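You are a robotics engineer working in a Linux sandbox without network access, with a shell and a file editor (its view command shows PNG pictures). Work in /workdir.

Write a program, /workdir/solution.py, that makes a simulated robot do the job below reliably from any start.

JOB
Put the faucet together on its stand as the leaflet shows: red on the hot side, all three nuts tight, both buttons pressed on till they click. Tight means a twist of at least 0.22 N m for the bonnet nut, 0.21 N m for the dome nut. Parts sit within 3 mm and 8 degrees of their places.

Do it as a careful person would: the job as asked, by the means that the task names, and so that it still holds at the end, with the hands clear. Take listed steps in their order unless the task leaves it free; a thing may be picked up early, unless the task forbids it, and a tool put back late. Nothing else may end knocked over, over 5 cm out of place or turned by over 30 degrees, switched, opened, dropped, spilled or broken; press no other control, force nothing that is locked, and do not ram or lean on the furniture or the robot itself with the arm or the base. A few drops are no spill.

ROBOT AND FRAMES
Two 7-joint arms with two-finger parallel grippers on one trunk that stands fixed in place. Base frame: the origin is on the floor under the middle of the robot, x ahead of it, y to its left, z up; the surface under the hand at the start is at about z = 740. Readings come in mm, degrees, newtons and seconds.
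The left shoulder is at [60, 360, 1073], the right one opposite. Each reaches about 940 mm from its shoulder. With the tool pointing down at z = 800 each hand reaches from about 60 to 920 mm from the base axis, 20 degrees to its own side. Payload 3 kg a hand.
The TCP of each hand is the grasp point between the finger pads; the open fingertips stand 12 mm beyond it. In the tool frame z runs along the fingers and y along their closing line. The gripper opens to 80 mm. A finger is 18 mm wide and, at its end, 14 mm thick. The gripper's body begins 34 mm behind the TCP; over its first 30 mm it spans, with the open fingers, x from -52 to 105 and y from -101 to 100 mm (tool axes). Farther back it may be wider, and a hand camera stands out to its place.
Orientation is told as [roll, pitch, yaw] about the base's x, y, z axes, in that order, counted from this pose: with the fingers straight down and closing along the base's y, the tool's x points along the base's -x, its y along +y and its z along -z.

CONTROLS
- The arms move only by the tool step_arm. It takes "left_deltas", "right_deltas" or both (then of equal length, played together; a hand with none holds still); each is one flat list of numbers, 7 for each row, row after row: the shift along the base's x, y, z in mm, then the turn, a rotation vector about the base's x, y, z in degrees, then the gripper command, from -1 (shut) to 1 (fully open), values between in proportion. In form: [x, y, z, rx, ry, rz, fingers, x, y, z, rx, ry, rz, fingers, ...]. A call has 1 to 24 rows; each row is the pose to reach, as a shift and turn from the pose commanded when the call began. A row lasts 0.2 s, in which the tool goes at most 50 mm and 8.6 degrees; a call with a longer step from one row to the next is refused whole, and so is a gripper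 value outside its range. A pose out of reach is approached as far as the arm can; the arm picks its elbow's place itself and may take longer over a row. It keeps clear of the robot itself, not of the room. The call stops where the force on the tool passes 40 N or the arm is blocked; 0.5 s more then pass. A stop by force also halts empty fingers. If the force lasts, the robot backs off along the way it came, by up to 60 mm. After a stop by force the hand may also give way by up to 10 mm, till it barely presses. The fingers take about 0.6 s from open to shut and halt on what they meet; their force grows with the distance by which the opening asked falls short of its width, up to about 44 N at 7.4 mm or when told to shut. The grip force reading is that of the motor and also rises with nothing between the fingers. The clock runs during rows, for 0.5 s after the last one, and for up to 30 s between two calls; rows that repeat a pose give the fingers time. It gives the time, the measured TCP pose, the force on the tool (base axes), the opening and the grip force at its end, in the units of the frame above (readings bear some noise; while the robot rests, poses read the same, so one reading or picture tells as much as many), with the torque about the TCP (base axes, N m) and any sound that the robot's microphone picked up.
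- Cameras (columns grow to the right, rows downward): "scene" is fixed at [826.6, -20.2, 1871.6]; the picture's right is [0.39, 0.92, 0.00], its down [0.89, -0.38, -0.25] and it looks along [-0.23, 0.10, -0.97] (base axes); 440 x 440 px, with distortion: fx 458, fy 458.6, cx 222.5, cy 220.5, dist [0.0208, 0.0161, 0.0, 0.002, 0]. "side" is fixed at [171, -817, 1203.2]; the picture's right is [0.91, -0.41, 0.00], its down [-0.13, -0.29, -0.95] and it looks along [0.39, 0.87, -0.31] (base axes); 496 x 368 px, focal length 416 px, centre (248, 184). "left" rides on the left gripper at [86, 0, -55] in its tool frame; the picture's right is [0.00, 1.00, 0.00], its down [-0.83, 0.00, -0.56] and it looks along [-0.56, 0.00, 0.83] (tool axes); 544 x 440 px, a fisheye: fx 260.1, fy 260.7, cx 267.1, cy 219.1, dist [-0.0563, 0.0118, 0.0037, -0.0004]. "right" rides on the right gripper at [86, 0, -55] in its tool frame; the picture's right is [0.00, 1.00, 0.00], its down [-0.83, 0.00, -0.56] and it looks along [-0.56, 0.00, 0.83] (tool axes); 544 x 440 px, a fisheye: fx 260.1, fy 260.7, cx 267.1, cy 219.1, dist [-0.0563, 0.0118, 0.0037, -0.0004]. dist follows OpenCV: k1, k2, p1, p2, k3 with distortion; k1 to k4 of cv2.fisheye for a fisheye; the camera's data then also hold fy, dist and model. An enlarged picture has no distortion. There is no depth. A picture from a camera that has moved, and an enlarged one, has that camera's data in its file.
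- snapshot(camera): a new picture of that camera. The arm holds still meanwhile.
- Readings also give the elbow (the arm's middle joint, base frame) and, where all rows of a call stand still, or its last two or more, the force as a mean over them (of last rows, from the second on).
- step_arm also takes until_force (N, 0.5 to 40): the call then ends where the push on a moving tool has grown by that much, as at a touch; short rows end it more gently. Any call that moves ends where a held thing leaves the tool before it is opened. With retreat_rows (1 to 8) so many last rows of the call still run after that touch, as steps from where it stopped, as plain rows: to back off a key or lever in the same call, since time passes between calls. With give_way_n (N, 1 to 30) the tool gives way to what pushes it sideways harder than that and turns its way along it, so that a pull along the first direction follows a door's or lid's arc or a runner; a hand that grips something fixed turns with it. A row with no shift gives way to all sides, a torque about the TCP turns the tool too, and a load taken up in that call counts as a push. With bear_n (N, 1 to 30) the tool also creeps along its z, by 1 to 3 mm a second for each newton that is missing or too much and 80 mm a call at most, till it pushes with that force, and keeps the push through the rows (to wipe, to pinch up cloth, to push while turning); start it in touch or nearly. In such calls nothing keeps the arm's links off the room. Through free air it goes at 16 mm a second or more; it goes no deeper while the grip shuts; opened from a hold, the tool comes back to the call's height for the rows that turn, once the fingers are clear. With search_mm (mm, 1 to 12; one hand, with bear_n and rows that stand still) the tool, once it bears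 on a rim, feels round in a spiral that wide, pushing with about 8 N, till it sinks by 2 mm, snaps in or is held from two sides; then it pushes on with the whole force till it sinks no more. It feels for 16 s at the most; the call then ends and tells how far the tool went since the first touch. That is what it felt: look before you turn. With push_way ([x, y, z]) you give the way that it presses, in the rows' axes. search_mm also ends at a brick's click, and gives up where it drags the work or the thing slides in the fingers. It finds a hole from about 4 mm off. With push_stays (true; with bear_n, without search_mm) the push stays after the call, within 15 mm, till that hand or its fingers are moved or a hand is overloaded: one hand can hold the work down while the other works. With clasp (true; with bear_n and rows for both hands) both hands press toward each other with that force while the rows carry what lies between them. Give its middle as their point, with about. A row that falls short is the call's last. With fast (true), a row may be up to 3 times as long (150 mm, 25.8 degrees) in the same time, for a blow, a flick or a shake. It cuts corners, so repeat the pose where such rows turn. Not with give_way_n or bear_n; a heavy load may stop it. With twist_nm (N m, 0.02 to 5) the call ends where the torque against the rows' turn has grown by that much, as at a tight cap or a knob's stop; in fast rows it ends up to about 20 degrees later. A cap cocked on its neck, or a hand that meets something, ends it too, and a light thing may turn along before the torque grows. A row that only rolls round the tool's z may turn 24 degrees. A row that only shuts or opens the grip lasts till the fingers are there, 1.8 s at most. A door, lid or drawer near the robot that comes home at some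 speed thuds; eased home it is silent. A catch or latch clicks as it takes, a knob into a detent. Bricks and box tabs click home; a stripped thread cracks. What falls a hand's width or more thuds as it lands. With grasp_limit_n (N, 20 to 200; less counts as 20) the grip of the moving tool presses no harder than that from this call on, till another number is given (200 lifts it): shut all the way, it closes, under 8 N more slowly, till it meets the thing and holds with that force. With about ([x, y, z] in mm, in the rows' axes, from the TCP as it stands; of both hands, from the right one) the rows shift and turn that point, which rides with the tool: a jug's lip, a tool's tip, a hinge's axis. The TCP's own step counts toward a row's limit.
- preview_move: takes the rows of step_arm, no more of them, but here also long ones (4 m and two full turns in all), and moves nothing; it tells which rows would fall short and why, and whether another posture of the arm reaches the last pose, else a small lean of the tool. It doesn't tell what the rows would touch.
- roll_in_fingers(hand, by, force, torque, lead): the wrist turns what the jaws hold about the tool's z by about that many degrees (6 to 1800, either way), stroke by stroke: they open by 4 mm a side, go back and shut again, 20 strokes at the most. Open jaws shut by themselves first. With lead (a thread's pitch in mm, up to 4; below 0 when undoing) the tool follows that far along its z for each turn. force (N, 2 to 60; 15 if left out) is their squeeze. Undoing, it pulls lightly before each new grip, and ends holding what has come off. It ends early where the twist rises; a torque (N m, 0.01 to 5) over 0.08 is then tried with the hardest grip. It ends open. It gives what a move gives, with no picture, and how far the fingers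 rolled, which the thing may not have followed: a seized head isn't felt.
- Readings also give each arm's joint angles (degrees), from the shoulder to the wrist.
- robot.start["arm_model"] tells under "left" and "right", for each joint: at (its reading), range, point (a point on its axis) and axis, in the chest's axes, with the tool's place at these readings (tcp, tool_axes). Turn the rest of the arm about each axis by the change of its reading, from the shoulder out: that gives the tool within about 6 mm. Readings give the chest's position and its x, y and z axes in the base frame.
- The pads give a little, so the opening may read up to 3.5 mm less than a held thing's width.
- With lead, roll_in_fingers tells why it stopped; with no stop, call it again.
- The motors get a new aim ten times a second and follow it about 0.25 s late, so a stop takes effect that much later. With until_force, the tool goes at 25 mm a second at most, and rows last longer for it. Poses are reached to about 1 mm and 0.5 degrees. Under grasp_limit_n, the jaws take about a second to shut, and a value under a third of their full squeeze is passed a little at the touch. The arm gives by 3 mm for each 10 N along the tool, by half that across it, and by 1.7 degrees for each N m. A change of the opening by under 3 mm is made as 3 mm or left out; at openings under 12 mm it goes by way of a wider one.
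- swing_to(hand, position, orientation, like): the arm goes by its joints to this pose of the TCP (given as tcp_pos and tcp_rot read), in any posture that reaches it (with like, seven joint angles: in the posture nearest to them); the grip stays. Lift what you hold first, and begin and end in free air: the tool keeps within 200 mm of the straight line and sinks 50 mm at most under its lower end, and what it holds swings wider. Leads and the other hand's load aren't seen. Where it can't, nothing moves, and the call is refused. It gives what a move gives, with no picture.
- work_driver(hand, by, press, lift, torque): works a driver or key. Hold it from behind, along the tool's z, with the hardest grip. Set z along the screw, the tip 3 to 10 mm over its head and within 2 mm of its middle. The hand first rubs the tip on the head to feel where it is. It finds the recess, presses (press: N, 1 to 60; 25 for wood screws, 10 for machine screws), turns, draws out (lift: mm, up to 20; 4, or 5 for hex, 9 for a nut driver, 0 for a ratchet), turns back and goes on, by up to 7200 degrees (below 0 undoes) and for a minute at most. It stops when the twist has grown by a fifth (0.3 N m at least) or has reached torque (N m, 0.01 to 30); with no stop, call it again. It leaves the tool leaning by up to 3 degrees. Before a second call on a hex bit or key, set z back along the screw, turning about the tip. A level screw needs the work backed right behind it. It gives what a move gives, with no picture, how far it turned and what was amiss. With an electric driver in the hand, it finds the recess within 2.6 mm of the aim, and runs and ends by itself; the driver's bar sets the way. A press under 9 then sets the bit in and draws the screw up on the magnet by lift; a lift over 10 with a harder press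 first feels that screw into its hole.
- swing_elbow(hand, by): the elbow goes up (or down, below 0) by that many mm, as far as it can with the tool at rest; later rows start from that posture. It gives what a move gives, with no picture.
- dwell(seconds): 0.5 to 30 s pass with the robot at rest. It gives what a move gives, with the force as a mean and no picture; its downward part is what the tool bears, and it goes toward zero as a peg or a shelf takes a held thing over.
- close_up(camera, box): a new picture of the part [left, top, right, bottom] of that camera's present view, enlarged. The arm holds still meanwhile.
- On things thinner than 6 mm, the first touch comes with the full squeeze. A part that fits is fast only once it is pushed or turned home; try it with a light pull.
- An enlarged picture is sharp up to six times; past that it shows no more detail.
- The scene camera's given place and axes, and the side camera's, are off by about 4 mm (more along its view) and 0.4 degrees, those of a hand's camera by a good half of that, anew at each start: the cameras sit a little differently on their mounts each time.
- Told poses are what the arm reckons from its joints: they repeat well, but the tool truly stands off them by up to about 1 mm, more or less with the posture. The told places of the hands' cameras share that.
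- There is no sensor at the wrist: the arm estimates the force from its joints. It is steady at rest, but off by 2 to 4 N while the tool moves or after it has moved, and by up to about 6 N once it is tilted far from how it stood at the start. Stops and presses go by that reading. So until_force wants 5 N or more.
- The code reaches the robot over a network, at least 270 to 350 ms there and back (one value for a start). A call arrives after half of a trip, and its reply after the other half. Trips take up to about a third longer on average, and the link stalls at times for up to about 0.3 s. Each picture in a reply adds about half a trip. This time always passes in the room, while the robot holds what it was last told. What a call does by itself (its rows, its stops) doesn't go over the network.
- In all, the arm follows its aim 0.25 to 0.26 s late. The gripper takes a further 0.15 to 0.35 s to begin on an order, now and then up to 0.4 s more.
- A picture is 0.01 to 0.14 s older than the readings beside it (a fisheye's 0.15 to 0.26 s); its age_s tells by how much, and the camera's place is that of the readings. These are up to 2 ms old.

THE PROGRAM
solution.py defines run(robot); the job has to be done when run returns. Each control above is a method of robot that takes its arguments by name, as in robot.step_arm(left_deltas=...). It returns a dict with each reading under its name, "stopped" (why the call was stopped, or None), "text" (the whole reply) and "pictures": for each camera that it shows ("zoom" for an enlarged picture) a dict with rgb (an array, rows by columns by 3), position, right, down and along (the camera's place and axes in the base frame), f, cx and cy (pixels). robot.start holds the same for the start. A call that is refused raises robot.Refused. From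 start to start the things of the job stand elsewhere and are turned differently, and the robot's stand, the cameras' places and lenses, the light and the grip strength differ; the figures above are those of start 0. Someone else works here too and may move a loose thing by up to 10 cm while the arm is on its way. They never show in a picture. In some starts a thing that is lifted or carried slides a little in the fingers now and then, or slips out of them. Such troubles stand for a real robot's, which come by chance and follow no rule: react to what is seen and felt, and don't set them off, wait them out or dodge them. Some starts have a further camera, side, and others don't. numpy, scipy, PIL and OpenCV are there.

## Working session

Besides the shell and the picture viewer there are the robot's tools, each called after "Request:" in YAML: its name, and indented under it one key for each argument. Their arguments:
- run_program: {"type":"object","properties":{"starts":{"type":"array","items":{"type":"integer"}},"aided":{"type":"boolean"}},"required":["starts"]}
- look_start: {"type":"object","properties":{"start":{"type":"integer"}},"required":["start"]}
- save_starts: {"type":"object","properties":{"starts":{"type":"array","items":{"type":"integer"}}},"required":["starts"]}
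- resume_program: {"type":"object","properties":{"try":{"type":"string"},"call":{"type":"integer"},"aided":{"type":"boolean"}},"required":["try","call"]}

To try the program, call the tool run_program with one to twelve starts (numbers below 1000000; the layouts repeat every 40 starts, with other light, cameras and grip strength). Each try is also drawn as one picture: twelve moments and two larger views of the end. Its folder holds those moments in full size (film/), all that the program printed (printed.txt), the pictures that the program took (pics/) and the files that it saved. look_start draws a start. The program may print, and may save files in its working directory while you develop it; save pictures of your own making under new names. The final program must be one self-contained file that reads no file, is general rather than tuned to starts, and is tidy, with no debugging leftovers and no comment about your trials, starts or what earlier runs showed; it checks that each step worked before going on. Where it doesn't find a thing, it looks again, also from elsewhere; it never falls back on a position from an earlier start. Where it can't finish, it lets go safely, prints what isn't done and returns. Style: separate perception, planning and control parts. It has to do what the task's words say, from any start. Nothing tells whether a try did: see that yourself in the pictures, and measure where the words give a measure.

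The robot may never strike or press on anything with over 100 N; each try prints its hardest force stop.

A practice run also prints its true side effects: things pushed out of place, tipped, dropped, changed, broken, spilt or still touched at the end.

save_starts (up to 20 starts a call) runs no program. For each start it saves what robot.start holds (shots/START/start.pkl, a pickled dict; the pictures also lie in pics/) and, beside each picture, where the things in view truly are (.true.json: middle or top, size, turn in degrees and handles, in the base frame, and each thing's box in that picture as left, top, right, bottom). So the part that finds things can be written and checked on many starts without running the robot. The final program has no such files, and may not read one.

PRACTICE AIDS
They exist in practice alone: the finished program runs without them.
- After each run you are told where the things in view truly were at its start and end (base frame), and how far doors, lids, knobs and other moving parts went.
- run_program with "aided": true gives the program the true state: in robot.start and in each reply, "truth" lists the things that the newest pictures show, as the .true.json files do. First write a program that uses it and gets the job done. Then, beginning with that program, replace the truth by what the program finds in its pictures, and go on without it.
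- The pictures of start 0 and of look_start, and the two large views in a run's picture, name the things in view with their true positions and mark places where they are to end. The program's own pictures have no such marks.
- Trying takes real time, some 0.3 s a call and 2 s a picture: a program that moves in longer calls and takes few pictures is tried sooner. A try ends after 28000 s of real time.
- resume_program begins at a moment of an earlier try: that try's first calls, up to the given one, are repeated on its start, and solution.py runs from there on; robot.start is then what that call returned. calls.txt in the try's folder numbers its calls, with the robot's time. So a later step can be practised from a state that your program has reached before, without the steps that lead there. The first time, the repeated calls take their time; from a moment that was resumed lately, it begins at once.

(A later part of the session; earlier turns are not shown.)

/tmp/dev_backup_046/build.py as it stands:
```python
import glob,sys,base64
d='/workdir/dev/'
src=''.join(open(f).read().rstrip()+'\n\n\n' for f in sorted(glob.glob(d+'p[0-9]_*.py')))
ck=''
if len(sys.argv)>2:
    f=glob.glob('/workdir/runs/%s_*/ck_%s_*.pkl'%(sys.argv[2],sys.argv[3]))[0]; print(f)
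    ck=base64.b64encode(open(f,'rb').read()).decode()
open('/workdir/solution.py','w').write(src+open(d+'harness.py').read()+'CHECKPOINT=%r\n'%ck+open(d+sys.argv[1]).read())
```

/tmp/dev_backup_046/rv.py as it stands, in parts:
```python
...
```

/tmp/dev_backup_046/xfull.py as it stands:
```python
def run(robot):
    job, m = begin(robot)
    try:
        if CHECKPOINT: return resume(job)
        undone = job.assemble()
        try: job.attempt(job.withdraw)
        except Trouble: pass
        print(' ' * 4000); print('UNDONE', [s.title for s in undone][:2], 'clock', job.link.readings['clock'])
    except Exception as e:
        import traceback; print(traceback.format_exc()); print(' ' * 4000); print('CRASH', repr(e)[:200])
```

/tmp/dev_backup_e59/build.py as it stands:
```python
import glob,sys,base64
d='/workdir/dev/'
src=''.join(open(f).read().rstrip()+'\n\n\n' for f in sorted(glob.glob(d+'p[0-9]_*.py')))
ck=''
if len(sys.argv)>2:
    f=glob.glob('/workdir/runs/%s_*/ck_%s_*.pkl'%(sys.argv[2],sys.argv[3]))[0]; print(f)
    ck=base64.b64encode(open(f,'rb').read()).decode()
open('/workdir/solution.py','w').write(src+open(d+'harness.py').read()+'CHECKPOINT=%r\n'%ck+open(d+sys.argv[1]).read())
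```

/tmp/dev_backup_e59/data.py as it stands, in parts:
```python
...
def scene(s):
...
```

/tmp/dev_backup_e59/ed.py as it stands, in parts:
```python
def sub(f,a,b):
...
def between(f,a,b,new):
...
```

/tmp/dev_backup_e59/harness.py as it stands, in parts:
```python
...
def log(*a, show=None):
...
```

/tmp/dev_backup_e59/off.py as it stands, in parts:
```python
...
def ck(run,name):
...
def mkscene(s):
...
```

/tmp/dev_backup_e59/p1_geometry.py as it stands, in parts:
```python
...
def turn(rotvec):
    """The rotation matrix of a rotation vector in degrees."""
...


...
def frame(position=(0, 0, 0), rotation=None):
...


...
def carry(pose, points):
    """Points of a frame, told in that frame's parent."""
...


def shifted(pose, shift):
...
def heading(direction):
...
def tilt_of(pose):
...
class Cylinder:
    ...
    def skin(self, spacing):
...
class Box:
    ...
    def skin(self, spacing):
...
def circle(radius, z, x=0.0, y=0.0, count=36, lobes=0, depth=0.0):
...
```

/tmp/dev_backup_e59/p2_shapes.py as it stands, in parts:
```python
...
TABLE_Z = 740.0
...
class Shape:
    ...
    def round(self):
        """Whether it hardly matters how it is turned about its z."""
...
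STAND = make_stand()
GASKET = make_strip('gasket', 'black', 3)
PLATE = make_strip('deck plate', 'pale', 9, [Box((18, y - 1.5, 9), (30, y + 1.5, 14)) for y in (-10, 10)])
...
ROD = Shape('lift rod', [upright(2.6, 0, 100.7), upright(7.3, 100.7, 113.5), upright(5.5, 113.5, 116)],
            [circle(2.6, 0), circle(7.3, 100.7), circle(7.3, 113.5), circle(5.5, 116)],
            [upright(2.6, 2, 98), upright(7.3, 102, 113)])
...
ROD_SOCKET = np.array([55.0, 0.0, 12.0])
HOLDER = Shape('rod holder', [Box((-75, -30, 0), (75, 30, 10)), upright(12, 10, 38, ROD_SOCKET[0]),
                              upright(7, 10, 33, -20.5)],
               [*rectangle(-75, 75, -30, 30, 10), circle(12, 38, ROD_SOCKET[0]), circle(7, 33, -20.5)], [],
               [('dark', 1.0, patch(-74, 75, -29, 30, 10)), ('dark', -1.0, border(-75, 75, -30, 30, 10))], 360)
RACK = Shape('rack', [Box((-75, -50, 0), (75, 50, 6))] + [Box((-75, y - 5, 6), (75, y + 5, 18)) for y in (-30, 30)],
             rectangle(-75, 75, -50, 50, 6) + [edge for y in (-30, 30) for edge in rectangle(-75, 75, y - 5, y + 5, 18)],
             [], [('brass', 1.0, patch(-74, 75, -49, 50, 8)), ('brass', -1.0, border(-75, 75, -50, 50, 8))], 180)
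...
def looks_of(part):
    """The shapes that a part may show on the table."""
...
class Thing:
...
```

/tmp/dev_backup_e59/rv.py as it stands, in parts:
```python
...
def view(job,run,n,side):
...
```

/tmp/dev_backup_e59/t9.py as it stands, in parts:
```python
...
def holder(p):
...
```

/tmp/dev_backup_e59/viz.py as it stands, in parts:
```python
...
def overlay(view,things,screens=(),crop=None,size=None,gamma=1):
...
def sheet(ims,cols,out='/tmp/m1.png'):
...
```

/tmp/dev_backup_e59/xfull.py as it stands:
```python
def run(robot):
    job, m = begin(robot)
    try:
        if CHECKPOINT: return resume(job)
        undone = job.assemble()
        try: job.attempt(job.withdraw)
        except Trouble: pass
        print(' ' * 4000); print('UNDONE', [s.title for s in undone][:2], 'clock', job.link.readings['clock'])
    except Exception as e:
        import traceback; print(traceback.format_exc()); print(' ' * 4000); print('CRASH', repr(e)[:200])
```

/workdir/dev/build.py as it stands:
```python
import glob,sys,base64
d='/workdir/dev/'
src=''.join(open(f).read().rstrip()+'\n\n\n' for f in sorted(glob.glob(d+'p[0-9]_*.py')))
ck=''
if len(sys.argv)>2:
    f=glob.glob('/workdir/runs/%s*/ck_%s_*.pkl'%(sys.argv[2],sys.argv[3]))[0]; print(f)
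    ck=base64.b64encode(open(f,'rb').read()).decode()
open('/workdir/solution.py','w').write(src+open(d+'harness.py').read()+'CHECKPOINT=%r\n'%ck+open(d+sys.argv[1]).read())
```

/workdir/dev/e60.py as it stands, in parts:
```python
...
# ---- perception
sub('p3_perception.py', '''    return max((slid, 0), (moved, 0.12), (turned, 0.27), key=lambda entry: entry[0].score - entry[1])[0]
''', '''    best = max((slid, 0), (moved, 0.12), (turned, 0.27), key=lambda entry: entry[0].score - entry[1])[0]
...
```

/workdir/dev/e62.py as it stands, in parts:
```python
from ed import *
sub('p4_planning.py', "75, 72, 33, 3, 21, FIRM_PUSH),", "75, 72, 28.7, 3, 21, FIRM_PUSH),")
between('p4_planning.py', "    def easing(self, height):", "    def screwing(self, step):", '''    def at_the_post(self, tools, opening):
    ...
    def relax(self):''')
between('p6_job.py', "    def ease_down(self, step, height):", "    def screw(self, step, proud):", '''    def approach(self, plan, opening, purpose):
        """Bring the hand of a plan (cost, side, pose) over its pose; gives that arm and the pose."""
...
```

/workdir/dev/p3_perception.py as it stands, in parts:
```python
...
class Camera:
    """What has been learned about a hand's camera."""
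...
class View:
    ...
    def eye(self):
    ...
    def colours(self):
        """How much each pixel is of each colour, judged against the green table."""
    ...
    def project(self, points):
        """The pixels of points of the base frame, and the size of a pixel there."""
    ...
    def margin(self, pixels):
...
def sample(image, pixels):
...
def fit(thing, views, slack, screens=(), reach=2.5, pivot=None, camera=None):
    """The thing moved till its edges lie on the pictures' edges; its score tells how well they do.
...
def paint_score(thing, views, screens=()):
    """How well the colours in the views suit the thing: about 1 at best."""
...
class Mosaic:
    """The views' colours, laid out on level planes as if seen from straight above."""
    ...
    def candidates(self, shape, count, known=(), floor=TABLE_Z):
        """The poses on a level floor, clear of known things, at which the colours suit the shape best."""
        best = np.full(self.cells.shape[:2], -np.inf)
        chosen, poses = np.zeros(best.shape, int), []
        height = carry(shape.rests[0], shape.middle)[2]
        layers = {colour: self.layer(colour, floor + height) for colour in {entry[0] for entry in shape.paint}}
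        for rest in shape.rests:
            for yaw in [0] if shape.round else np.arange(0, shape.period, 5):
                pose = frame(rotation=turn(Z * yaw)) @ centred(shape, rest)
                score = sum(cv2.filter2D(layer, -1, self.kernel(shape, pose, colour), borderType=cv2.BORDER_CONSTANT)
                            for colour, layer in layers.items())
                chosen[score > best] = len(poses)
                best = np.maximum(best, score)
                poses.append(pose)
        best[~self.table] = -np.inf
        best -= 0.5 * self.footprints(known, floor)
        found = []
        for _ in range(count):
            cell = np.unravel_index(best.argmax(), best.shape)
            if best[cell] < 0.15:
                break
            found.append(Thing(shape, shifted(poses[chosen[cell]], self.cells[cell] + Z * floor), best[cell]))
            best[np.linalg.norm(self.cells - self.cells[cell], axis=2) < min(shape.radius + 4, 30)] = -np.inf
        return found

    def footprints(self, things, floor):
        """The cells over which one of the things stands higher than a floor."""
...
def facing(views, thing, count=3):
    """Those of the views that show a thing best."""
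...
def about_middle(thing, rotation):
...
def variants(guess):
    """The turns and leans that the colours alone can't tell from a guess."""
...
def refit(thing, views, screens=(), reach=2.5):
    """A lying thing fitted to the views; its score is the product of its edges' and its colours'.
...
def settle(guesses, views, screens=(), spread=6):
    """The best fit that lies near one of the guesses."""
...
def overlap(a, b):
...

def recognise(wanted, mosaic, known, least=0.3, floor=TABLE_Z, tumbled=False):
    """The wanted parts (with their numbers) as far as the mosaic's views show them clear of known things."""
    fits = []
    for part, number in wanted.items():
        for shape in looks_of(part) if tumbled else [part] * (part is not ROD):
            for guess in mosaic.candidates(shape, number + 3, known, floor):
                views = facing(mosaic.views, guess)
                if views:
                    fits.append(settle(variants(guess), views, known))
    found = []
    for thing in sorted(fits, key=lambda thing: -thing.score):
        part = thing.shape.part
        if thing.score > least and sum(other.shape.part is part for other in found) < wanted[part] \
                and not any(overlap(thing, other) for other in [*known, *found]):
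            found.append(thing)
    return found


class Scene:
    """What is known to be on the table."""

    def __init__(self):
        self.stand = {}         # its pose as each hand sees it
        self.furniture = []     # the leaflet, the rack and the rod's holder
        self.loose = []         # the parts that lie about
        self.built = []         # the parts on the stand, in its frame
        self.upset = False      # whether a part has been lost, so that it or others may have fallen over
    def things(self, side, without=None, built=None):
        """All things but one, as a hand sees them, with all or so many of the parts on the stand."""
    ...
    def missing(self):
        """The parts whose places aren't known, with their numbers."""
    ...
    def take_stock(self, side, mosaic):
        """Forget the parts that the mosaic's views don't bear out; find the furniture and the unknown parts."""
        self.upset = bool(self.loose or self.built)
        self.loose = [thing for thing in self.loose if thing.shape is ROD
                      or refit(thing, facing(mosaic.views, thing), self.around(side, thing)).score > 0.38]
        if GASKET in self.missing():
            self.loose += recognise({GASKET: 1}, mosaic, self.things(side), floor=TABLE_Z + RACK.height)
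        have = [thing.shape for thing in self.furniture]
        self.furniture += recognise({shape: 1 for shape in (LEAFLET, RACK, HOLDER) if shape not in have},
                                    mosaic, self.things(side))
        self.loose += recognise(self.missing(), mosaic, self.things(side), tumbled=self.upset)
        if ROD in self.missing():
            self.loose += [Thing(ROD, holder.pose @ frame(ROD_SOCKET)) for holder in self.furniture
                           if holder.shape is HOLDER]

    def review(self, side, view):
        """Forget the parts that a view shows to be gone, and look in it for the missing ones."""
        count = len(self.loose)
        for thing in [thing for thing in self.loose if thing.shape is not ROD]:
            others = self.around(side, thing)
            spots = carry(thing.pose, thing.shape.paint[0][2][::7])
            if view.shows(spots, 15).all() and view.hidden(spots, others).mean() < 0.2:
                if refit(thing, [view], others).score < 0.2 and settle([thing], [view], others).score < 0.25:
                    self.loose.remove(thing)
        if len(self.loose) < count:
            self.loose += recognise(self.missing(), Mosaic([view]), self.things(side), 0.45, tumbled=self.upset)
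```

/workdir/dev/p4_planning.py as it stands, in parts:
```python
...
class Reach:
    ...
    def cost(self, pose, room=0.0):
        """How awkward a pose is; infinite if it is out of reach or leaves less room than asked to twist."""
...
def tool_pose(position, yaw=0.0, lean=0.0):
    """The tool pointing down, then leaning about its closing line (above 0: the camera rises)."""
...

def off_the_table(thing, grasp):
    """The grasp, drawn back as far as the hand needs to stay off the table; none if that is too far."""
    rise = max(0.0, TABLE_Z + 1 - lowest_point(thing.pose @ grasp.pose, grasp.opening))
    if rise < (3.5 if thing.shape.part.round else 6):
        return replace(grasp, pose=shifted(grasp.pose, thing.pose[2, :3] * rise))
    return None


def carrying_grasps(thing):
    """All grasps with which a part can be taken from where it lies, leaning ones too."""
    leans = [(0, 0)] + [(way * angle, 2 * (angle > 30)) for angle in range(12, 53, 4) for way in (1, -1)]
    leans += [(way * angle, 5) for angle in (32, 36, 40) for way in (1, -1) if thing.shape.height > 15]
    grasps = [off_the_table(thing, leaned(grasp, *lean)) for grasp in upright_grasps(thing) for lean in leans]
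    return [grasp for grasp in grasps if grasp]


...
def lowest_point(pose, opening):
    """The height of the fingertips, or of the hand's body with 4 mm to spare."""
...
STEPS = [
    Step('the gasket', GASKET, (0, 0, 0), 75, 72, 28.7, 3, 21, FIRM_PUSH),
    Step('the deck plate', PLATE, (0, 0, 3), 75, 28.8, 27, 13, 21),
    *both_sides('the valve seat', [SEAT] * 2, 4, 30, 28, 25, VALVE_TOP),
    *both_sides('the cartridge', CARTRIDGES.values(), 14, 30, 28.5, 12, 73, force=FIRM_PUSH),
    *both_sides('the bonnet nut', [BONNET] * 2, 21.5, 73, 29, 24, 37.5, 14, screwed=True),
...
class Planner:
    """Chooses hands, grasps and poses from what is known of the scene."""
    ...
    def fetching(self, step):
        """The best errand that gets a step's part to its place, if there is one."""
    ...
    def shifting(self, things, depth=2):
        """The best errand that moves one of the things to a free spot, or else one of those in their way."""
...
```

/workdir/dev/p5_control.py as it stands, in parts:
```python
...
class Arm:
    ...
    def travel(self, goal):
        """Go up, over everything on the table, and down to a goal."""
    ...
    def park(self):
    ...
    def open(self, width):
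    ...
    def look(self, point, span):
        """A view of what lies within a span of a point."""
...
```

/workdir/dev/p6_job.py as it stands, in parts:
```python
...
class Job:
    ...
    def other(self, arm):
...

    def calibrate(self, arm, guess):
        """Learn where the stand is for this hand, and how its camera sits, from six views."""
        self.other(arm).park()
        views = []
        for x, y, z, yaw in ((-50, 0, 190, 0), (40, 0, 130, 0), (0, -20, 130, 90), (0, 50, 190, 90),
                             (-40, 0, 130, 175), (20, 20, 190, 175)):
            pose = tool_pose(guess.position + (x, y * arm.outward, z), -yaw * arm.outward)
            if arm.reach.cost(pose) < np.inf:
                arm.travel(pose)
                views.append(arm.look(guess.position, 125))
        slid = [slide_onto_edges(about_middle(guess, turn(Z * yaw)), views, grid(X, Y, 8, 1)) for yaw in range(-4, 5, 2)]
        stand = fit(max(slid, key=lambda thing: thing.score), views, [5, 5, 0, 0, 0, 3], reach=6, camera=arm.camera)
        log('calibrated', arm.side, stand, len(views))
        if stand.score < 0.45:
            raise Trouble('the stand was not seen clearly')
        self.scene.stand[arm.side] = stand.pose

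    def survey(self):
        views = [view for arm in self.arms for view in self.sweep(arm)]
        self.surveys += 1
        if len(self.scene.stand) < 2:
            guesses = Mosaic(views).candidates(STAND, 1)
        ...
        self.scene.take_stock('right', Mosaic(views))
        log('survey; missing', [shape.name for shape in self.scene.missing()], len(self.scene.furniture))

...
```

View /tmp/a.jpg

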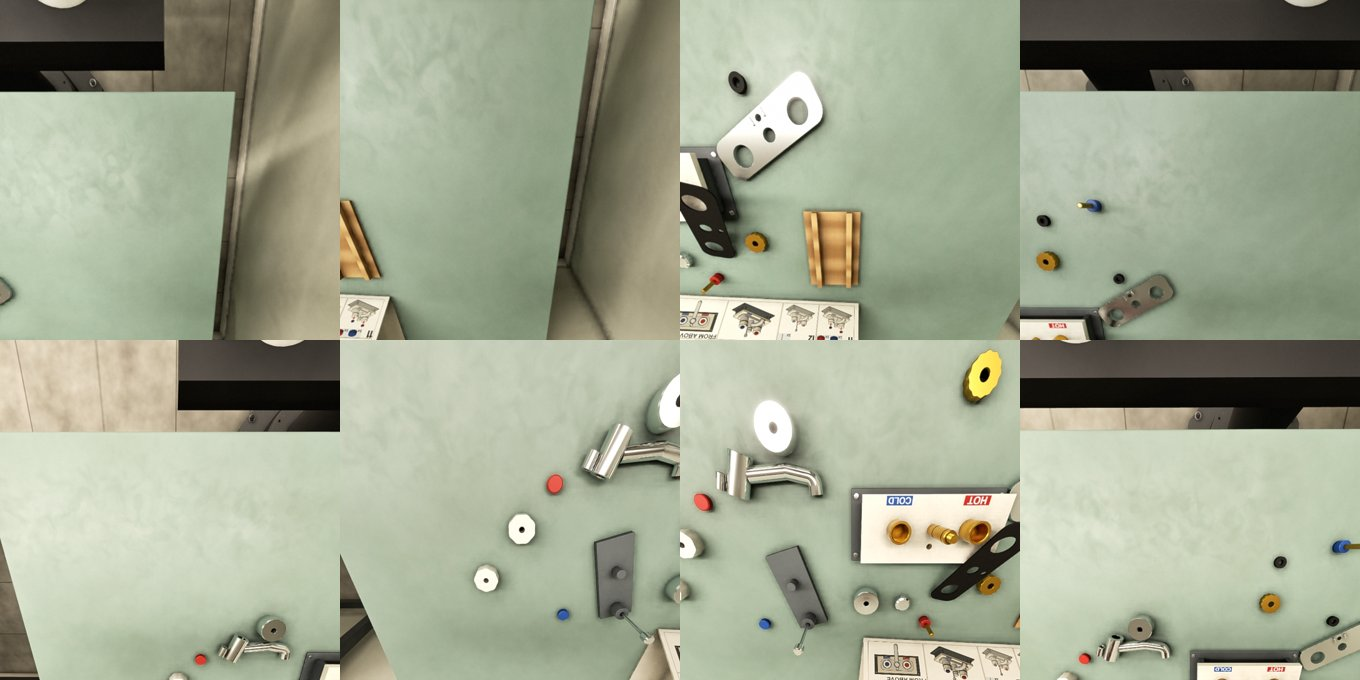

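```bash
cd /workdir/dev; export OMP_NUM_THREADS=1; cp -r /workdir/dev /tmp/dev_backup_e63; cat ed.py; grep -a "calibrated\|survey" /workdir/runs/047_start15/printed.txt | head; ls /workdir/runs/046_start15/*.pkl /workdir/runs/04*_start15/*.pkl 2>/dev/null | head; grep -a -A1 "^72 close_up\|^63 close_up" /workdir/runs/047_start15/replies.txt | cut -c1-300; ls /workdir/runs/047_start15/pics | head -20
```

```text
def sub(f,a,b):
    s=open(f).read(); assert s.count(a)==1,(f,a[:60],s.count(a)); open(f,'w').write(s.replace(a,b))
def between(f,a,b,new):
    s=open(f).read(); assert s.count(a)==1,(f,a[:60],s.count(a)); i=s.index(a); j=s.index(b,i+1) if b else len(s); open(f,'w').write(s[:i]+new+s[j:])
[30] calibrated right stand@[625.  -98.6 790. ] y-0.2 t0.0 s0.86 6
[44] calibrated left stand@[624.6 -99.6 790. ] y0.3 t0.0 s0.85 6
[44] survey; missing [] 3
[74] survey; missing ['gasket'] 3
[92] survey; missing ['gasket'] 3
[113] survey; missing ['gasket'] 3
[131] survey; missing ['gasket'] 3
[150] survey; missing ['gasket'] 3
[170] survey; missing ['gasket'] 3
[190] survey; missing ['gasket'] 3
63 close_up l
   truth []
--
72 close_up r
   truth []
000_left.json
000_left.png
000_right.json
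000_right.png
000_scene.json
000_scene.png
000_side.json
000_side.png
004_zoom.json
004_zoom.png
006_zoom.json
006_zoom.png
009_zoom.json
009_zoom.png
011_zoom.json
011_zoom.png
015_zoom.json
015_zoom.png
018_zoom.json
018_zoom.png
```

```bash
cd /workdir/dev; export OMP_NUM_THREADS=1; cat > e64.py <<'EOF'
from ed import *
f='p3_perception.py'
between(f,'def recognise(wanted','class Scene:','''def drift_onto_colours(guess, views):
    """A long thing, shifted and tilted till its colours agree best with those of the views."""
    random = np.random.default_rng(0)
    mean, spread = np.zeros(6), np.diag([12.0, 12, 14, 20, 20, 14]) ** 2
    middle = guess.middle
    for _ in range(12):
        changes = random.multivariate_normal(mean, spread, 500)
        turns, scores = turn(changes[:, 3:]), 0.0
        for colour, weight, points in guess.shape.paint:
            arms = carry(guess.pose, points[::len(points) // 50 + 1]) - middle
            points = middle + changes[:, None, :3] + arms @ turns.transpose(0, 2, 1)
            pixels = [view.project(points)[0] for view in views]
            seen = np.array([view.margin(spots) > 1 for view, spots in zip(views, pixels)])
            values = np.array([sample(view.colours[colour], spots) for view, spots in zip(views, pixels)])
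            scores += weight * (values * seen).sum((0, 2)) / np.maximum(seen.sum((0, 2)), len(arms))
            scores -= np.maximum(TABLE_Z - points[..., 2].min(1), 0) / 50 * (weight > 0)
        best = changes[np.argsort(-scores)[:40]]
        mean, spread = best.mean(0), 1.6 * np.cov(best.T) + 0.1 * np.eye(6)
    return Thing(guess.shape, shifted(about_middle(guess, turn(mean[3:])).pose, mean[:3]))


def slanting_fits(shape, mosaic, known):
    """Fits of a long thing that may lie anyhow on or against others."""
    fits = []
    for height in (10, 35, 60, 85):
        for guess in mosaic.candidates(shape, 2, known, TABLE_Z + height):
            views = facing(mosaic.views, guess, 6)
            if len(views) > 1:
                thing = drift_onto_colours(guess, views)
                turned = [thing] + [about_middle(thing, turn(thing.pose[:3, 2] * 180))] * (shape in (GASKET, PLATE))
                fits += [refit(fit(other, views, [6, 6, 6, 8, 8, 6], known, 6), views, known) for other in turned]
    return fits


def level_fits(shape, count, mosaic, known, floor):
    """Fits of a thing at so many of its likeliest places on a floor."""
    guesses = [(guess, facing(mosaic.views, guess)) for guess in mosaic.candidates(shape, count, known, floor)]
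    return [settle(variants(guess), views, known) for guess, views in guesses if views]


def best_fits(fits, wanted, known, least):
    """As many of the fits as are wanted of each part, if they are good and clear of known things."""
    found = []
    for thing in sorted(fits, key=lambda thing: -thing.score):
        part = thing.shape.part
        if thing.score > least and sum(other.shape.part is part for other in found) < wanted[part] \\
                and not any(overlap(thing, other) for other in [*known, *found]):
            found.append(thing)
    return found


def recognise(wanted, mosaic, known, least=0.3, floor=TABLE_Z, tumbled=False):
    """The wanted parts (with their numbers) as far as the mosaic's views show them on a floor."""
    shapes = [shape for part in wanted for shape in looks_of(part) if tumbled or not shape.tumbled_from]
    fits = [thing for shape in shapes for thing in level_fits(shape, wanted[shape.part] + 3, mosaic, known, floor)]
    return best_fits(fits, wanted, known, least)


def recognise_strays(wanted, mosaic, known):
    """The wanted parts, also where they have fallen onto known things or lean on them."""
    flat = [thing for thing in known if thing.shape in (STAND, HOLDER, RACK, GASKET, PLATE)]
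    floors = {round(carry(thing.pose, thing.shape.solids[0].high)[2]) for thing in flat}
    fits = []
    for shape in [shape for part in wanted for shape in looks_of(part)]:
        fits += level_fits(shape, wanted[shape.part] + 3, mosaic, known, TABLE_Z)
        if shape.leans:
            fits += slanting_fits(shape, mosaic, known)
        else:
            fits += [thing for floor in floors for thing in level_fits(shape, 2, mosaic, known, floor)]
    return best_fits(fits, wanted, known, 0.3)


''')
sub(f,"""        best[~self.table] = -np.inf
""","""        best[~self.table] = -np.inf
        if floor > TABLE_Z and not shape.leans:     # it needs something to lie on
            best[self.footprints(known, floor - 3) == 0] = -np.inf
""")
between(f,"        self.loose += recognise(self.missing(), mosaic, self.things(side), tumbled=self.upset)","    def review",
"""        self.loose += recognise(self.missing(), mosaic, self.things(side), 0.45 if self.upset else 0.3, tumbled=self.upset)

    def expect_rod(self):
        \"\"\"The thin rod doesn't show from afar while it stands in its holder.\"\"\"
        if ROD in self.missing():
            self.loose += [Thing(ROD, holder.pose @ frame(ROD_SOCKET)) for holder in self.furniture
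                           if holder.shape is HOLDER]

""")
f='p6_job.py'
between(f,"    def calibrate(","        slid = [slide",'''    def circle(self, arm, place, height, span):
        """Views of a place from up to six sides."""
        self.other(arm).park()
        views = []
        for x, y, z, yaw in ((-50, 0, 60, 0), (40, 0, 0, 0), (0, -20, 0, 90), (0, 50, 60, 90),
                             (-40, 0, 0, 175), (20, 20, 60, 175)):
            pose = tool_pose(place + (x, y * arm.outward, height + z), -yaw * arm.outward)
            if arm.reach.cost(pose) < np.inf:
                arm.travel(pose)
                views.append(arm.look(place, span))
        return views

    def calibrate(self, arm, guess):
        """Learn where the stand is for this hand, and how its camera sits."""
        views = self.circle(arm, guess.position, 130, 125)
''')
sub(f,"""        log('survey; missing',""","""        if self.scene.upset and self.scene.missing():
            arm = self.arms[self.surveys % 2]
            views += self.circle(arm, self.scene.stand[arm.side][:3, 3], 190, 200)
            found = recognise_strays(self.scene.missing(), Mosaic(views), self.scene.things(arm.side))
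            log('strays', *found, *map(error, found), show=(views[-1], found))
            self.scene.loose += found
        self.scene.expect_rod()
        log('survey; missing',""")
f='p4_planning.py'
between(f,"def off_the_table","def carrying_grasps",'''def off_the_floor(thing, grasp):
    """The grasp, drawn back as far as the hand needs to stay off what a part lies on; none if that is too far."""
    floor = thing.skin[:, 2].min() + 1.5
    if thing.shape.leans or thing.shape is ROD or floor < TABLE_Z + 5:
        floor = TABLE_Z
    rise = max(0.0, floor + 1 - lowest_point(thing.pose @ grasp.pose, grasp.opening))
    if rise < (3.5 if thing.shape.part.round else 6):
        return replace(grasp, pose=shifted(grasp.pose, thing.pose[2, :3] * rise))
    return None


''')
sub(f,"off_the_table(thing, leaned","off_the_floor(thing, leaned")
EOF
python e64.py; grep -n "off_the_table" *.py | head
cat > t44.py <<'EOF'
from rv import *
import time
job,_=ck('047_start16','step1') if 0 else ck('046_start10','step1')
S,P=mkscene(15); run='047_start15'
st=frame((625,-98.6,790),turn(Z*-0.2)); S.stand={'left':st,'right':st}
for a in job.arms: a.camera=Camera()
V=[view(job,run,n,'left' if n<66 else 'right') for n in (59,61,63,65,68,70,72,74)]
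for a,vs in zip(job.arms,(V[:4],V[4:])): a.camera.table_colour=np.median([v.rgb[::4,::4] for v in vs],axis=(0,1,2))
S.loose=[t for t in S.loose if t.shape is not GASKET]
t0=time.time(); M=Mosaic(V); fits=slanting_fits(GASKET,M,S.things('right')); print(time.time()-t0)
for t in fits: print(t.middle, heading(t.pose[:,1]), tilt_of(t.pose), t.score)
F=recognise_strays({GASKET:1},M,S.things('right')); print([(t.middle,t.score) for t in F])
sheet([overlay(V[k],F,crop=1.6,size=500,gamma=1.5) for k in (2,6)],2)
S.loose+=F
e=P.fetching(STEPS[0]); print(e and (e.side,e.cost)); e=P.shifting(F); print(e and (e.side,e.cost,e.grasp.pose))
EOF
python t44.py
```

```text
e51.py:18:sub(f,'''def off_the_table(thing, grasp):''','''def fetching_grasps(thing):
e51.py:25:def off_the_table(thing, grasp):''')
e56.py:113:def off_the_table(thing, grasp):
e56.py:125:    grasps = [off_the_table(thing, leaned(grasp, *lean)) for grasp in upright_grasps(thing) for lean in leans]
e64.py:117:between(f,"def off_the_table","def carrying_grasps",'''def off_the_floor(thing, grasp):
e64.py:129:sub(f,"off_the_table(thing, leaned","off_the_floor(thing, leaned")Traceback (most recent call last):
  File "/workdir/dev/t44.py", line 4, in <module>
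    S,P=mkscene(15); run='047_start15'
        ~~~~~~~^^^^
  File "/workdir/dev/off.py", line 13, in mkscene
    st,fu,lo=pickle.load(open('/workdir/dev/scenes.pkl','rb'))[s]; S=Scene(); S.stand={'left':st,'right':st}; S.furniture=[Thing(SHAPES[n],p) for n,p in fu]; S.loose=[Thing(SHAPES[n],p) for n,p in lo]
             ~~~~~~~~~~~~~~~~~~~~~~~~~~~~~~~~~~~~~~~~~~~~~~~~~^^^
KeyError: 15
```

```bash
cd /workdir/dev; export OMP_NUM_THREADS=1; cat > t44.py <<'EOF'
from rv import *
import time
job,_=ck('046_start10','step1')
run='047_start15'
S=Scene(); P=Planner(S,{a.side:a.reach for a in job.arms})
st=frame((625,-98.6,790),turn(Z*-0.2)); S.stand={'left':st,'right':st}
for a in job.arms: a.camera=Camera()
V=[view(job,run,n,'left' if n<66 else 'right') for n in (59,61,63,65,68,70,72,74)]
for a,vs in zip(job.arms,(V[:4],V[4:])): a.camera.table_colour=np.median([v.rgb[::4,::4] for v in vs],axis=(0,1,2))
M=Mosaic(V); S.take_stock('right',M); S.expect_rod(); print([s.name for s in S.missing()],len(S.furniture))
t0=time.time(); fits=slanting_fits(GASKET,M,S.things('right')); print(time.time()-t0)
for t in fits: print(t.middle, heading(t.pose[:,1]), tilt_of(t.pose), t.score)
F=recognise_strays({GASKET:1},M,S.things('right')); print([(t.middle,t.score) for t in F])
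sheet([overlay(V[k],F,crop=1.6,size=500,gamma=1.5) for k in (2,6)],2)
S.loose+=F
e=P.fetching(STEPS[0]); print(e and (e.side,e.cost)); e=P.shifting(F); print(e and (e.side,e.cost,e.grasp.pose))
EOF
python t44.py
```

```text
['gasket'] 3
6.585988759994507
[711.22 -26.06 778.01] -113.71686439697731 23.975298983828736 0.18032249343582263
[706.16 -28.72 784.21] 63.326721235246666 27.686407723078297 0.22501612920227526
[685.8   -5.28 769.54] 111.2307201008708 10.719456896688943 0.03500859702494356
[684.5   -6.69 743.  ] -71.68474599955839 0.0 0.029442554263220004
[704.17 -10.45 764.57] -174.5812052353934 36.71472958736794 0.15432694229730892
[702.02 -13.58 765.31] 3.0558526729017266 33.29768781169533 0.18124547138208058
[680.91 -18.89 787.45] -83.32085459157325 18.7808081335567 0.21047839865986834
[684.08 -18.89 786.73] 98.81672608548887 21.839522715419687 0.1964774814835472
[]
None
None
```

View /tmp/m1.png

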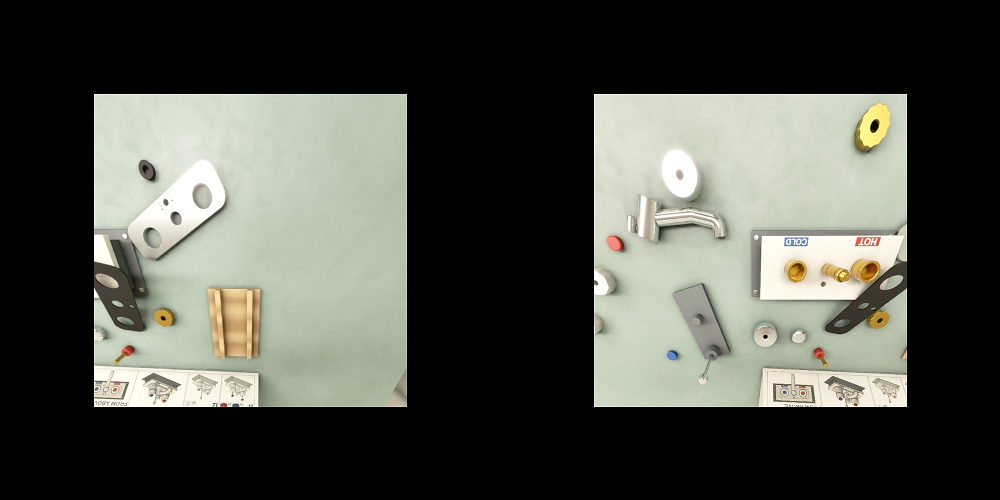

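```bash
cd /workdir/dev; export OMP_NUM_THREADS=1; cat > t45.py <<'EOF'
exec(open('t44.py').read().split("t0=time")[0])
K=S.things('right'); ims=[]
for h in (10,35,60,85):
    for g in M.candidates(GASKET,2,K,TABLE_Z+h):
        vs=facing(V,g,6); t=drift_onto_colours(g,vs); print(h,g.middle,round(g.score,2),len(vs),t.middle,t.pose[:3,1],t.pose[:3,2],paint_score(t,vs,K))
        if len(vs)>1: ims+=[overlay(V[k],[t],crop=1.6,size=330,gamma=1.5) for k in (2,6)]
sheet(ims[:8],4)
EOF
python t45.py
```

```text
['gasket'] 3
10 [725. -25. 753.] 0.39 2 [711.2  -29.52 775.53] [-0.42 -0.83  0.36] [0.33 0.23 0.91] 0.42610356
10 [692.5   2.5 753. ] 0.37 2 [685.08  -7.41 777.13] [-0.31  0.95  0.07] [ 0.07 -0.05  1.  ] 0.25341946
35 [700. -20. 778.] 0.42 2 [702.22 -13.93 770.46] [-0.99 -0.12  0.05] [ 0.11 -0.57  0.81] 0.34221783
35 [790. 605. 778.] 0.34 1 [793.22 605.77 787.39] [-0.82 -0.53  0.19] [ 0.45 -0.41  0.79] 0.32835338
60 [632.5  15.  803. ] 0.4 1 [645.12  15.79 795.05] [ 0.86 -0.   -0.51] [ 0.51 -0.    0.86] 0.530838
60 [680. -20. 803.] 0.38 2 [681.35 -17.12 790.07] [ 0.17 -0.95 -0.27] [ 0.32 -0.21  0.93] 0.44850662
85 [ 240. -130.  828.] 0.45 1 [ 240.52 -133.72  842.51] [-0.15 -0.95 -0.27] [ 0.95 -0.21  0.21] 0.5554302
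85 [237.5 130.  828. ] 0.43 1 [235.81 129.16 832.51] [ 0.29 -0.8   0.53] [-0.36  0.42  0.83] 0.5671204
```

View /tmp/m1.png

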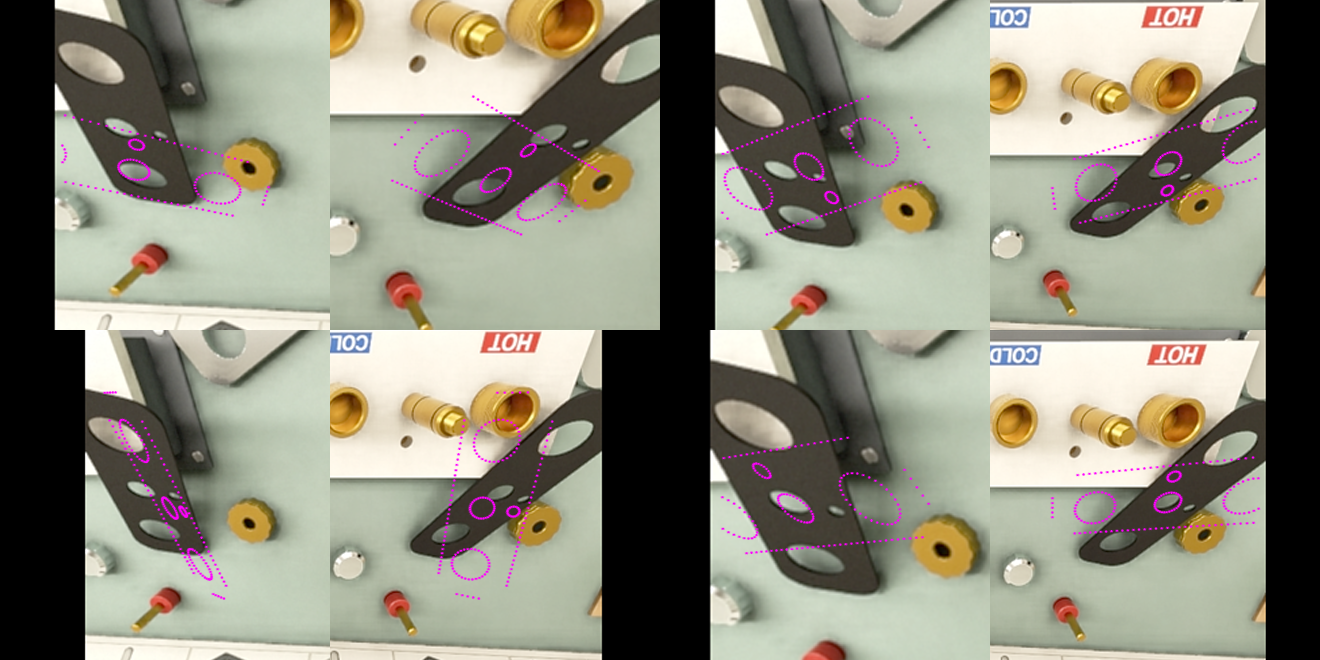

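```bash
cd /workdir/dev; export OMP_NUM_THREADS=1; cat > e65.py <<'EOF'
from ed import *
f='p3_perception.py'
between(f,'def drift_onto_colours','def slanting_fits','''def paint_scores(thing, shifts, turns, views):
    """How well the views' colours suit a thing after each of many shifts and turns about its middle."""
    scores = np.zeros(len(shifts))
    for colour, weight, points in thing.shape.paint:
        arms = carry(thing.pose, points[::len(points) // 45 + 1]) - thing.middle
        points = thing.middle + shifts[:, None] + arms @ turns.transpose(0, 2, 1)
        pixels = [view.project(points)[0] for view in views]
        seen = np.array([view.margin(spots) > 1 for view, spots in zip(views, pixels)])
        values = np.array([sample(view.colours[colour], spots) for view, spots in zip(views, pixels)])
        scores += weight * (values * seen).sum((0, 2)) / np.maximum(seen.sum((0, 2)), 1.5 * len(arms))
        scores -= np.maximum(TABLE_Z - points[..., 2].min(1), 0) / 50 * (weight > 0)
    return scores


def drift_onto_colours(guess, views):
    """A long thing, shifted and turned till its colours agree best with those of the views."""
    random = np.random.default_rng(0)
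    shifts, turns = np.zeros((60, 3)), turn(np.arange(0, 360, 6)[:, None] * Z)
    for spread, children in zip(np.geomspace(18, 1.5, 12), [60, 30] + [12] * 10):
        steps = random.normal(0, spread, (2, children * len(shifts), 3))
        shifts, turns = np.tile(shifts, (children, 1)) + steps[0] / 1.5, turn(steps[1]) @ np.tile(turns, (children, 1, 1))
        best = np.argsort(-paint_scores(guess, shifts, turns, views))[:60]
        shifts, turns = shifts[best], turns[best]
    return Thing(guess.shape, shifted(about_middle(guess, turns[0]).pose, shifts[0]))


''')
EOF
python e65.py; time python t45.py; python t44.py
```

```text
['gasket'] 3
10 [725. -25. 753.] 0.39 2 [683.76 -14.76 789.91] [ 0.19 -0.96 -0.22] [ 0.37 -0.14  0.92] 0.42050144
10 [692.5   2.5 753. ] 0.37 2 [679.98 -17.34 788.56] [ 0.14 -0.95 -0.29] [ 0.31 -0.23  0.92] 0.44382066
35 [700. -20. 778.] 0.42 2 [681.95 -15.66 787.57] [-0.82  0.28  0.5 ] [ 0.51 -0.05  0.86] 0.7776753
35 [790. 605. 778.] 0.34 1 [755.43 608.8  764.66] [1.   0.01 0.02] [-0.03  0.66  0.75] 0.42295945
60 [632.5  15.  803. ] 0.4 1 [648.66   2.76 782.35] [ 0.88  0.03 -0.47] [0.38 0.54 0.75] 0.53747094
60 [680. -20. 803.] 0.38 2 [654.9    3.39 801.39] [ 0.07 -0.99  0.14] [0.69 0.15 0.71] 0.50630486
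85 [ 240. -130.  828.] 0.45 1 [ 232.81 -127.07  826.65] [-0.12 -0.96 -0.24] [ 0.95 -0.18  0.27] 0.57885903
85 [237.5 130.  828. ] 0.43 1 [222.77 125.58 806.57] [ 0.21 -0.9   0.39] [-0.32  0.31  0.89] 0.55652624
['gasket'] 3
8.155746936798096
[681.25 -16.5  743.  ] -80.03292949212106 0.0 0.0
[681.23 -20.8  743.  ] 98.00912856375288 0.0 0.052443131322874995
[681.56 -19.71 785.82] -86.13585552409566 19.04960524199284 0.230645632063115
[679.86 -16.83 743.  ] 98.66410844027519 1.7075472925031877e-06 0.042415753256630176
[683.06 -15.97 788.74] 160.07885581428687 31.159415628486478 0.48262645859037356
[681.21 -21.06 791.61] -19.264280168316784 34.76972484019552 0.38597997835463055
[654.79   0.44 800.28] -85.743283952379 42.307816478928494 0.17959555959008836
[657.12   6.28 792.96] 92.72967194465662 34.1309503630931 0.12096136813985056
[(array([683.06, -15.97, 788.74]), np.float64(0.48262645859037356))]
None
('left', np.float64(7.593815428934905), array([[ -0.  ,   1.  ,   0.  ,   3.5 ],
       [  0.88,   0.  ,  -0.47, -20.56],
       [ -0.47,   0.  ,  -0.88,  11.97],
       [  0.  ,   0.  ,   0.  ,   1.  ]]))
real	0m43.587s
user	0m42.797s
sys	0m0.726s
```

View /tmp/m1.png

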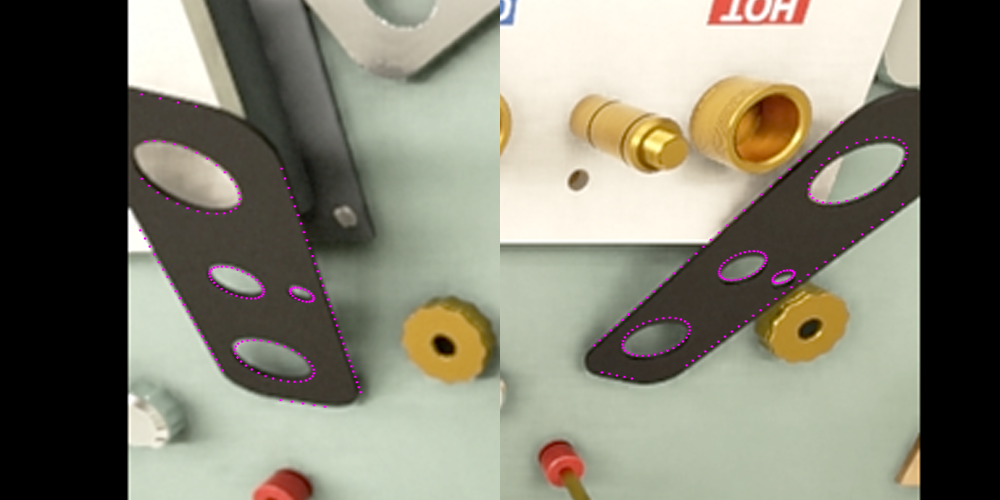

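```bash
cd /workdir/dev; export OMP_NUM_THREADS=1; cat > e65.py <<'EOF'
from ed import *
f='p3_perception.py'
between(f,'def drift_onto_colours','def slanting_fits','''def drift_onto_colours(guess, views):
    """A long thing, shifted and turned till its colours agree best with those of the views.

    Many turns and slopes try their luck by random steps; the worse ones drop out as the steps get shorter.
    """
    random = np.random.default_rng(0)
    turns = np.array([turn(Z * yaw) @ turn(guess.pose[:3, 0] * slope) for yaw in range(0, 360, 15) for slope in (-28, 0, 28)])
    shifts = np.zeros((len(turns), 3))
    for spread, count in zip(np.geomspace(13, 1.5, 16), np.geomspace(72, 3, 16).astype(int)):
        steps = random.normal(0, spread, (2, 1200 // count, len(turns), 3))
        steps[:, 0] = 0
        shifts, turns = shifts + steps[0], turn(steps[1].reshape(-1, 3)).reshape(-1, *turns.shape) @ turns
        scores = paint_scores(guess, shifts.reshape(-1, 3), turns.reshape(-1, 3, 3), views).reshape(len(shifts), -1)
        lines = np.argsort(-scores.max(0))[:count]
        shifts, turns = (array[scores.argmax(0)[lines], lines] for array in (shifts, turns))
    return Thing(guess.shape, shifted(about_middle(guess, turns[0]).pose, shifts[0]))


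''')
EOF
python e65.py; time python t45.py; python t44.py
```

```text
['gasket'] 3
10 [725. -25. 753.] 0.39 2 [678.45  -8.68 799.84] [ 0.16 -0.94 -0.3 ] [ 0.31 -0.24  0.92] 0.39975545
10 [692.5   2.5 753. ] 0.37 2 [688.09   2.82 762.51] [-0.73  0.68 -0.02] [0.11 0.15 0.98] 0.5319802
35 [700. -20. 778.] 0.42 2 [682.15 -14.91 787.  ] [-0.82  0.3   0.5 ] [ 0.51 -0.03  0.86] 0.7974276
35 [790. 605. 778.] 0.34 1 [770.03 598.72 805.46] [ 1.    0.07 -0.04] [-0.02  0.7   0.71] 0.36492723
60 [632.5  15.  803. ] 0.4 1 [645.57   9.12 790.36] [ 0.84 -0.02 -0.54] [0.51 0.37 0.78] 0.57390153
60 [680. -20. 803.] 0.38 2 [682.83 -16.01 787.99] [ 0.82 -0.29 -0.5 ] [ 0.51 -0.03  0.86] 0.7152233
85 [ 240. -130.  828.] 0.45 1 [ 233.45 -122.63  827.88] [-0.18 -0.92 -0.34] [-0.29 -0.28  0.91] 0.48795533
85 [237.5 130.  828. ] 0.43 1 [237.86 132.32 836.05] [ 0.32 -0.7   0.63] [-0.39  0.51  0.77] 0.5663541
['gasket'] 3
8.793581247329712
[677.91  -8.36 800.92] -86.07754439197959 22.573045665728248 0.14557883474730882
[679.14  -8.62 801.75] 100.58546115942863 23.119932681104363 0.15836829502197672
[689.85   5.48 759.66] 135.9429759571854 10.630522229574899 0.2784857649196003
[689.52   3.27 743.  ] -41.122921115548145 1.2074182697257333e-06 0.0736591804382011
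[683.06 -15.97 788.74] 160.07575893459062 31.166469899896438 0.48281386582265967
[681.21 -21.06 791.62] -19.266176425095363 34.77763777073316 0.38285421350235954
[681.19 -21.05 791.62] -19.288883661695365 34.775513271463176 0.38652540355931153
[683.05 -15.96 788.75] 160.07877709382342 31.159903321560535 0.4822520525509956
[(array([683.06, -15.97, 788.74]), np.float64(0.48281386582265967))]
None
('left', np.float64(7.593359600941882), array([[ -0.  ,   1.  ,   0.  ,   3.5 ],
       [  0.88,   0.  ,  -0.47, -20.56],
       [ -0.47,   0.  ,  -0.88,  11.97],
       [  0.  ,   0.  ,   0.  ,   1.  ]]))
real	0m50.820s
user	0m49.809s
sys	0m0.594s
```

```bash
cd /workdir/dev; export OMP_NUM_THREADS=1; python build.py xfull.py; python smoke.py; cat smoke.py | head -30
```

```text
1 close_up l
   truth []
2 step_arm l rows1 [0.0, 0.0, 0.0, 0.0, 0.0, 0.0, 0.0] {'until_force': 5.0, 'fast': True} -> [498.3, 264.7, 1145.9] [0.0, 0.0, 0.0] F[0.0, 0.0, 0.0] o80.0 j[5, -20, 7, 129, 2, 71, 10] x
3 swing_to l rows0 [] {'hand': 'left', 'like': [1.0, 2.0]} -> [498.3, 264.7, 1145.9] [0.0, 0.0, 0.0] F[0.0, 0.0, 0.0] o80.0 j[5, -20, 7, 129, 2, 71, 10] x

import runpy,pickle,glob,os,numpy as np
os.chdir('/tmp'); os.system('rm -f replies.txt'); g=runpy.run_path('/workdir/solution.py')
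st=pickle.load(open(glob.glob('/workdir/shots/*/start.pkl')[0],'rb'))
class R:
    start=st; Refused=KeyError
    def close_up(s,**a): return dict(text='x',pictures={'zoom':st['pictures']['left']},truth=[dict(name='a',centre=[1,2,3],tilt=0)])
    def step_arm(s,**a): return dict(st,text='x',stopped=None)
    swing_to=step_arm
c=g['Counted'](R()); c.close_up(camera='left',box=[1,2,3,4]); c.step_arm(left_deltas=[0.]*7,until_force=5.,fast=True); c.swing_to(hand='left',like=[1.,2.]); print(open('replies.txt').read())
```

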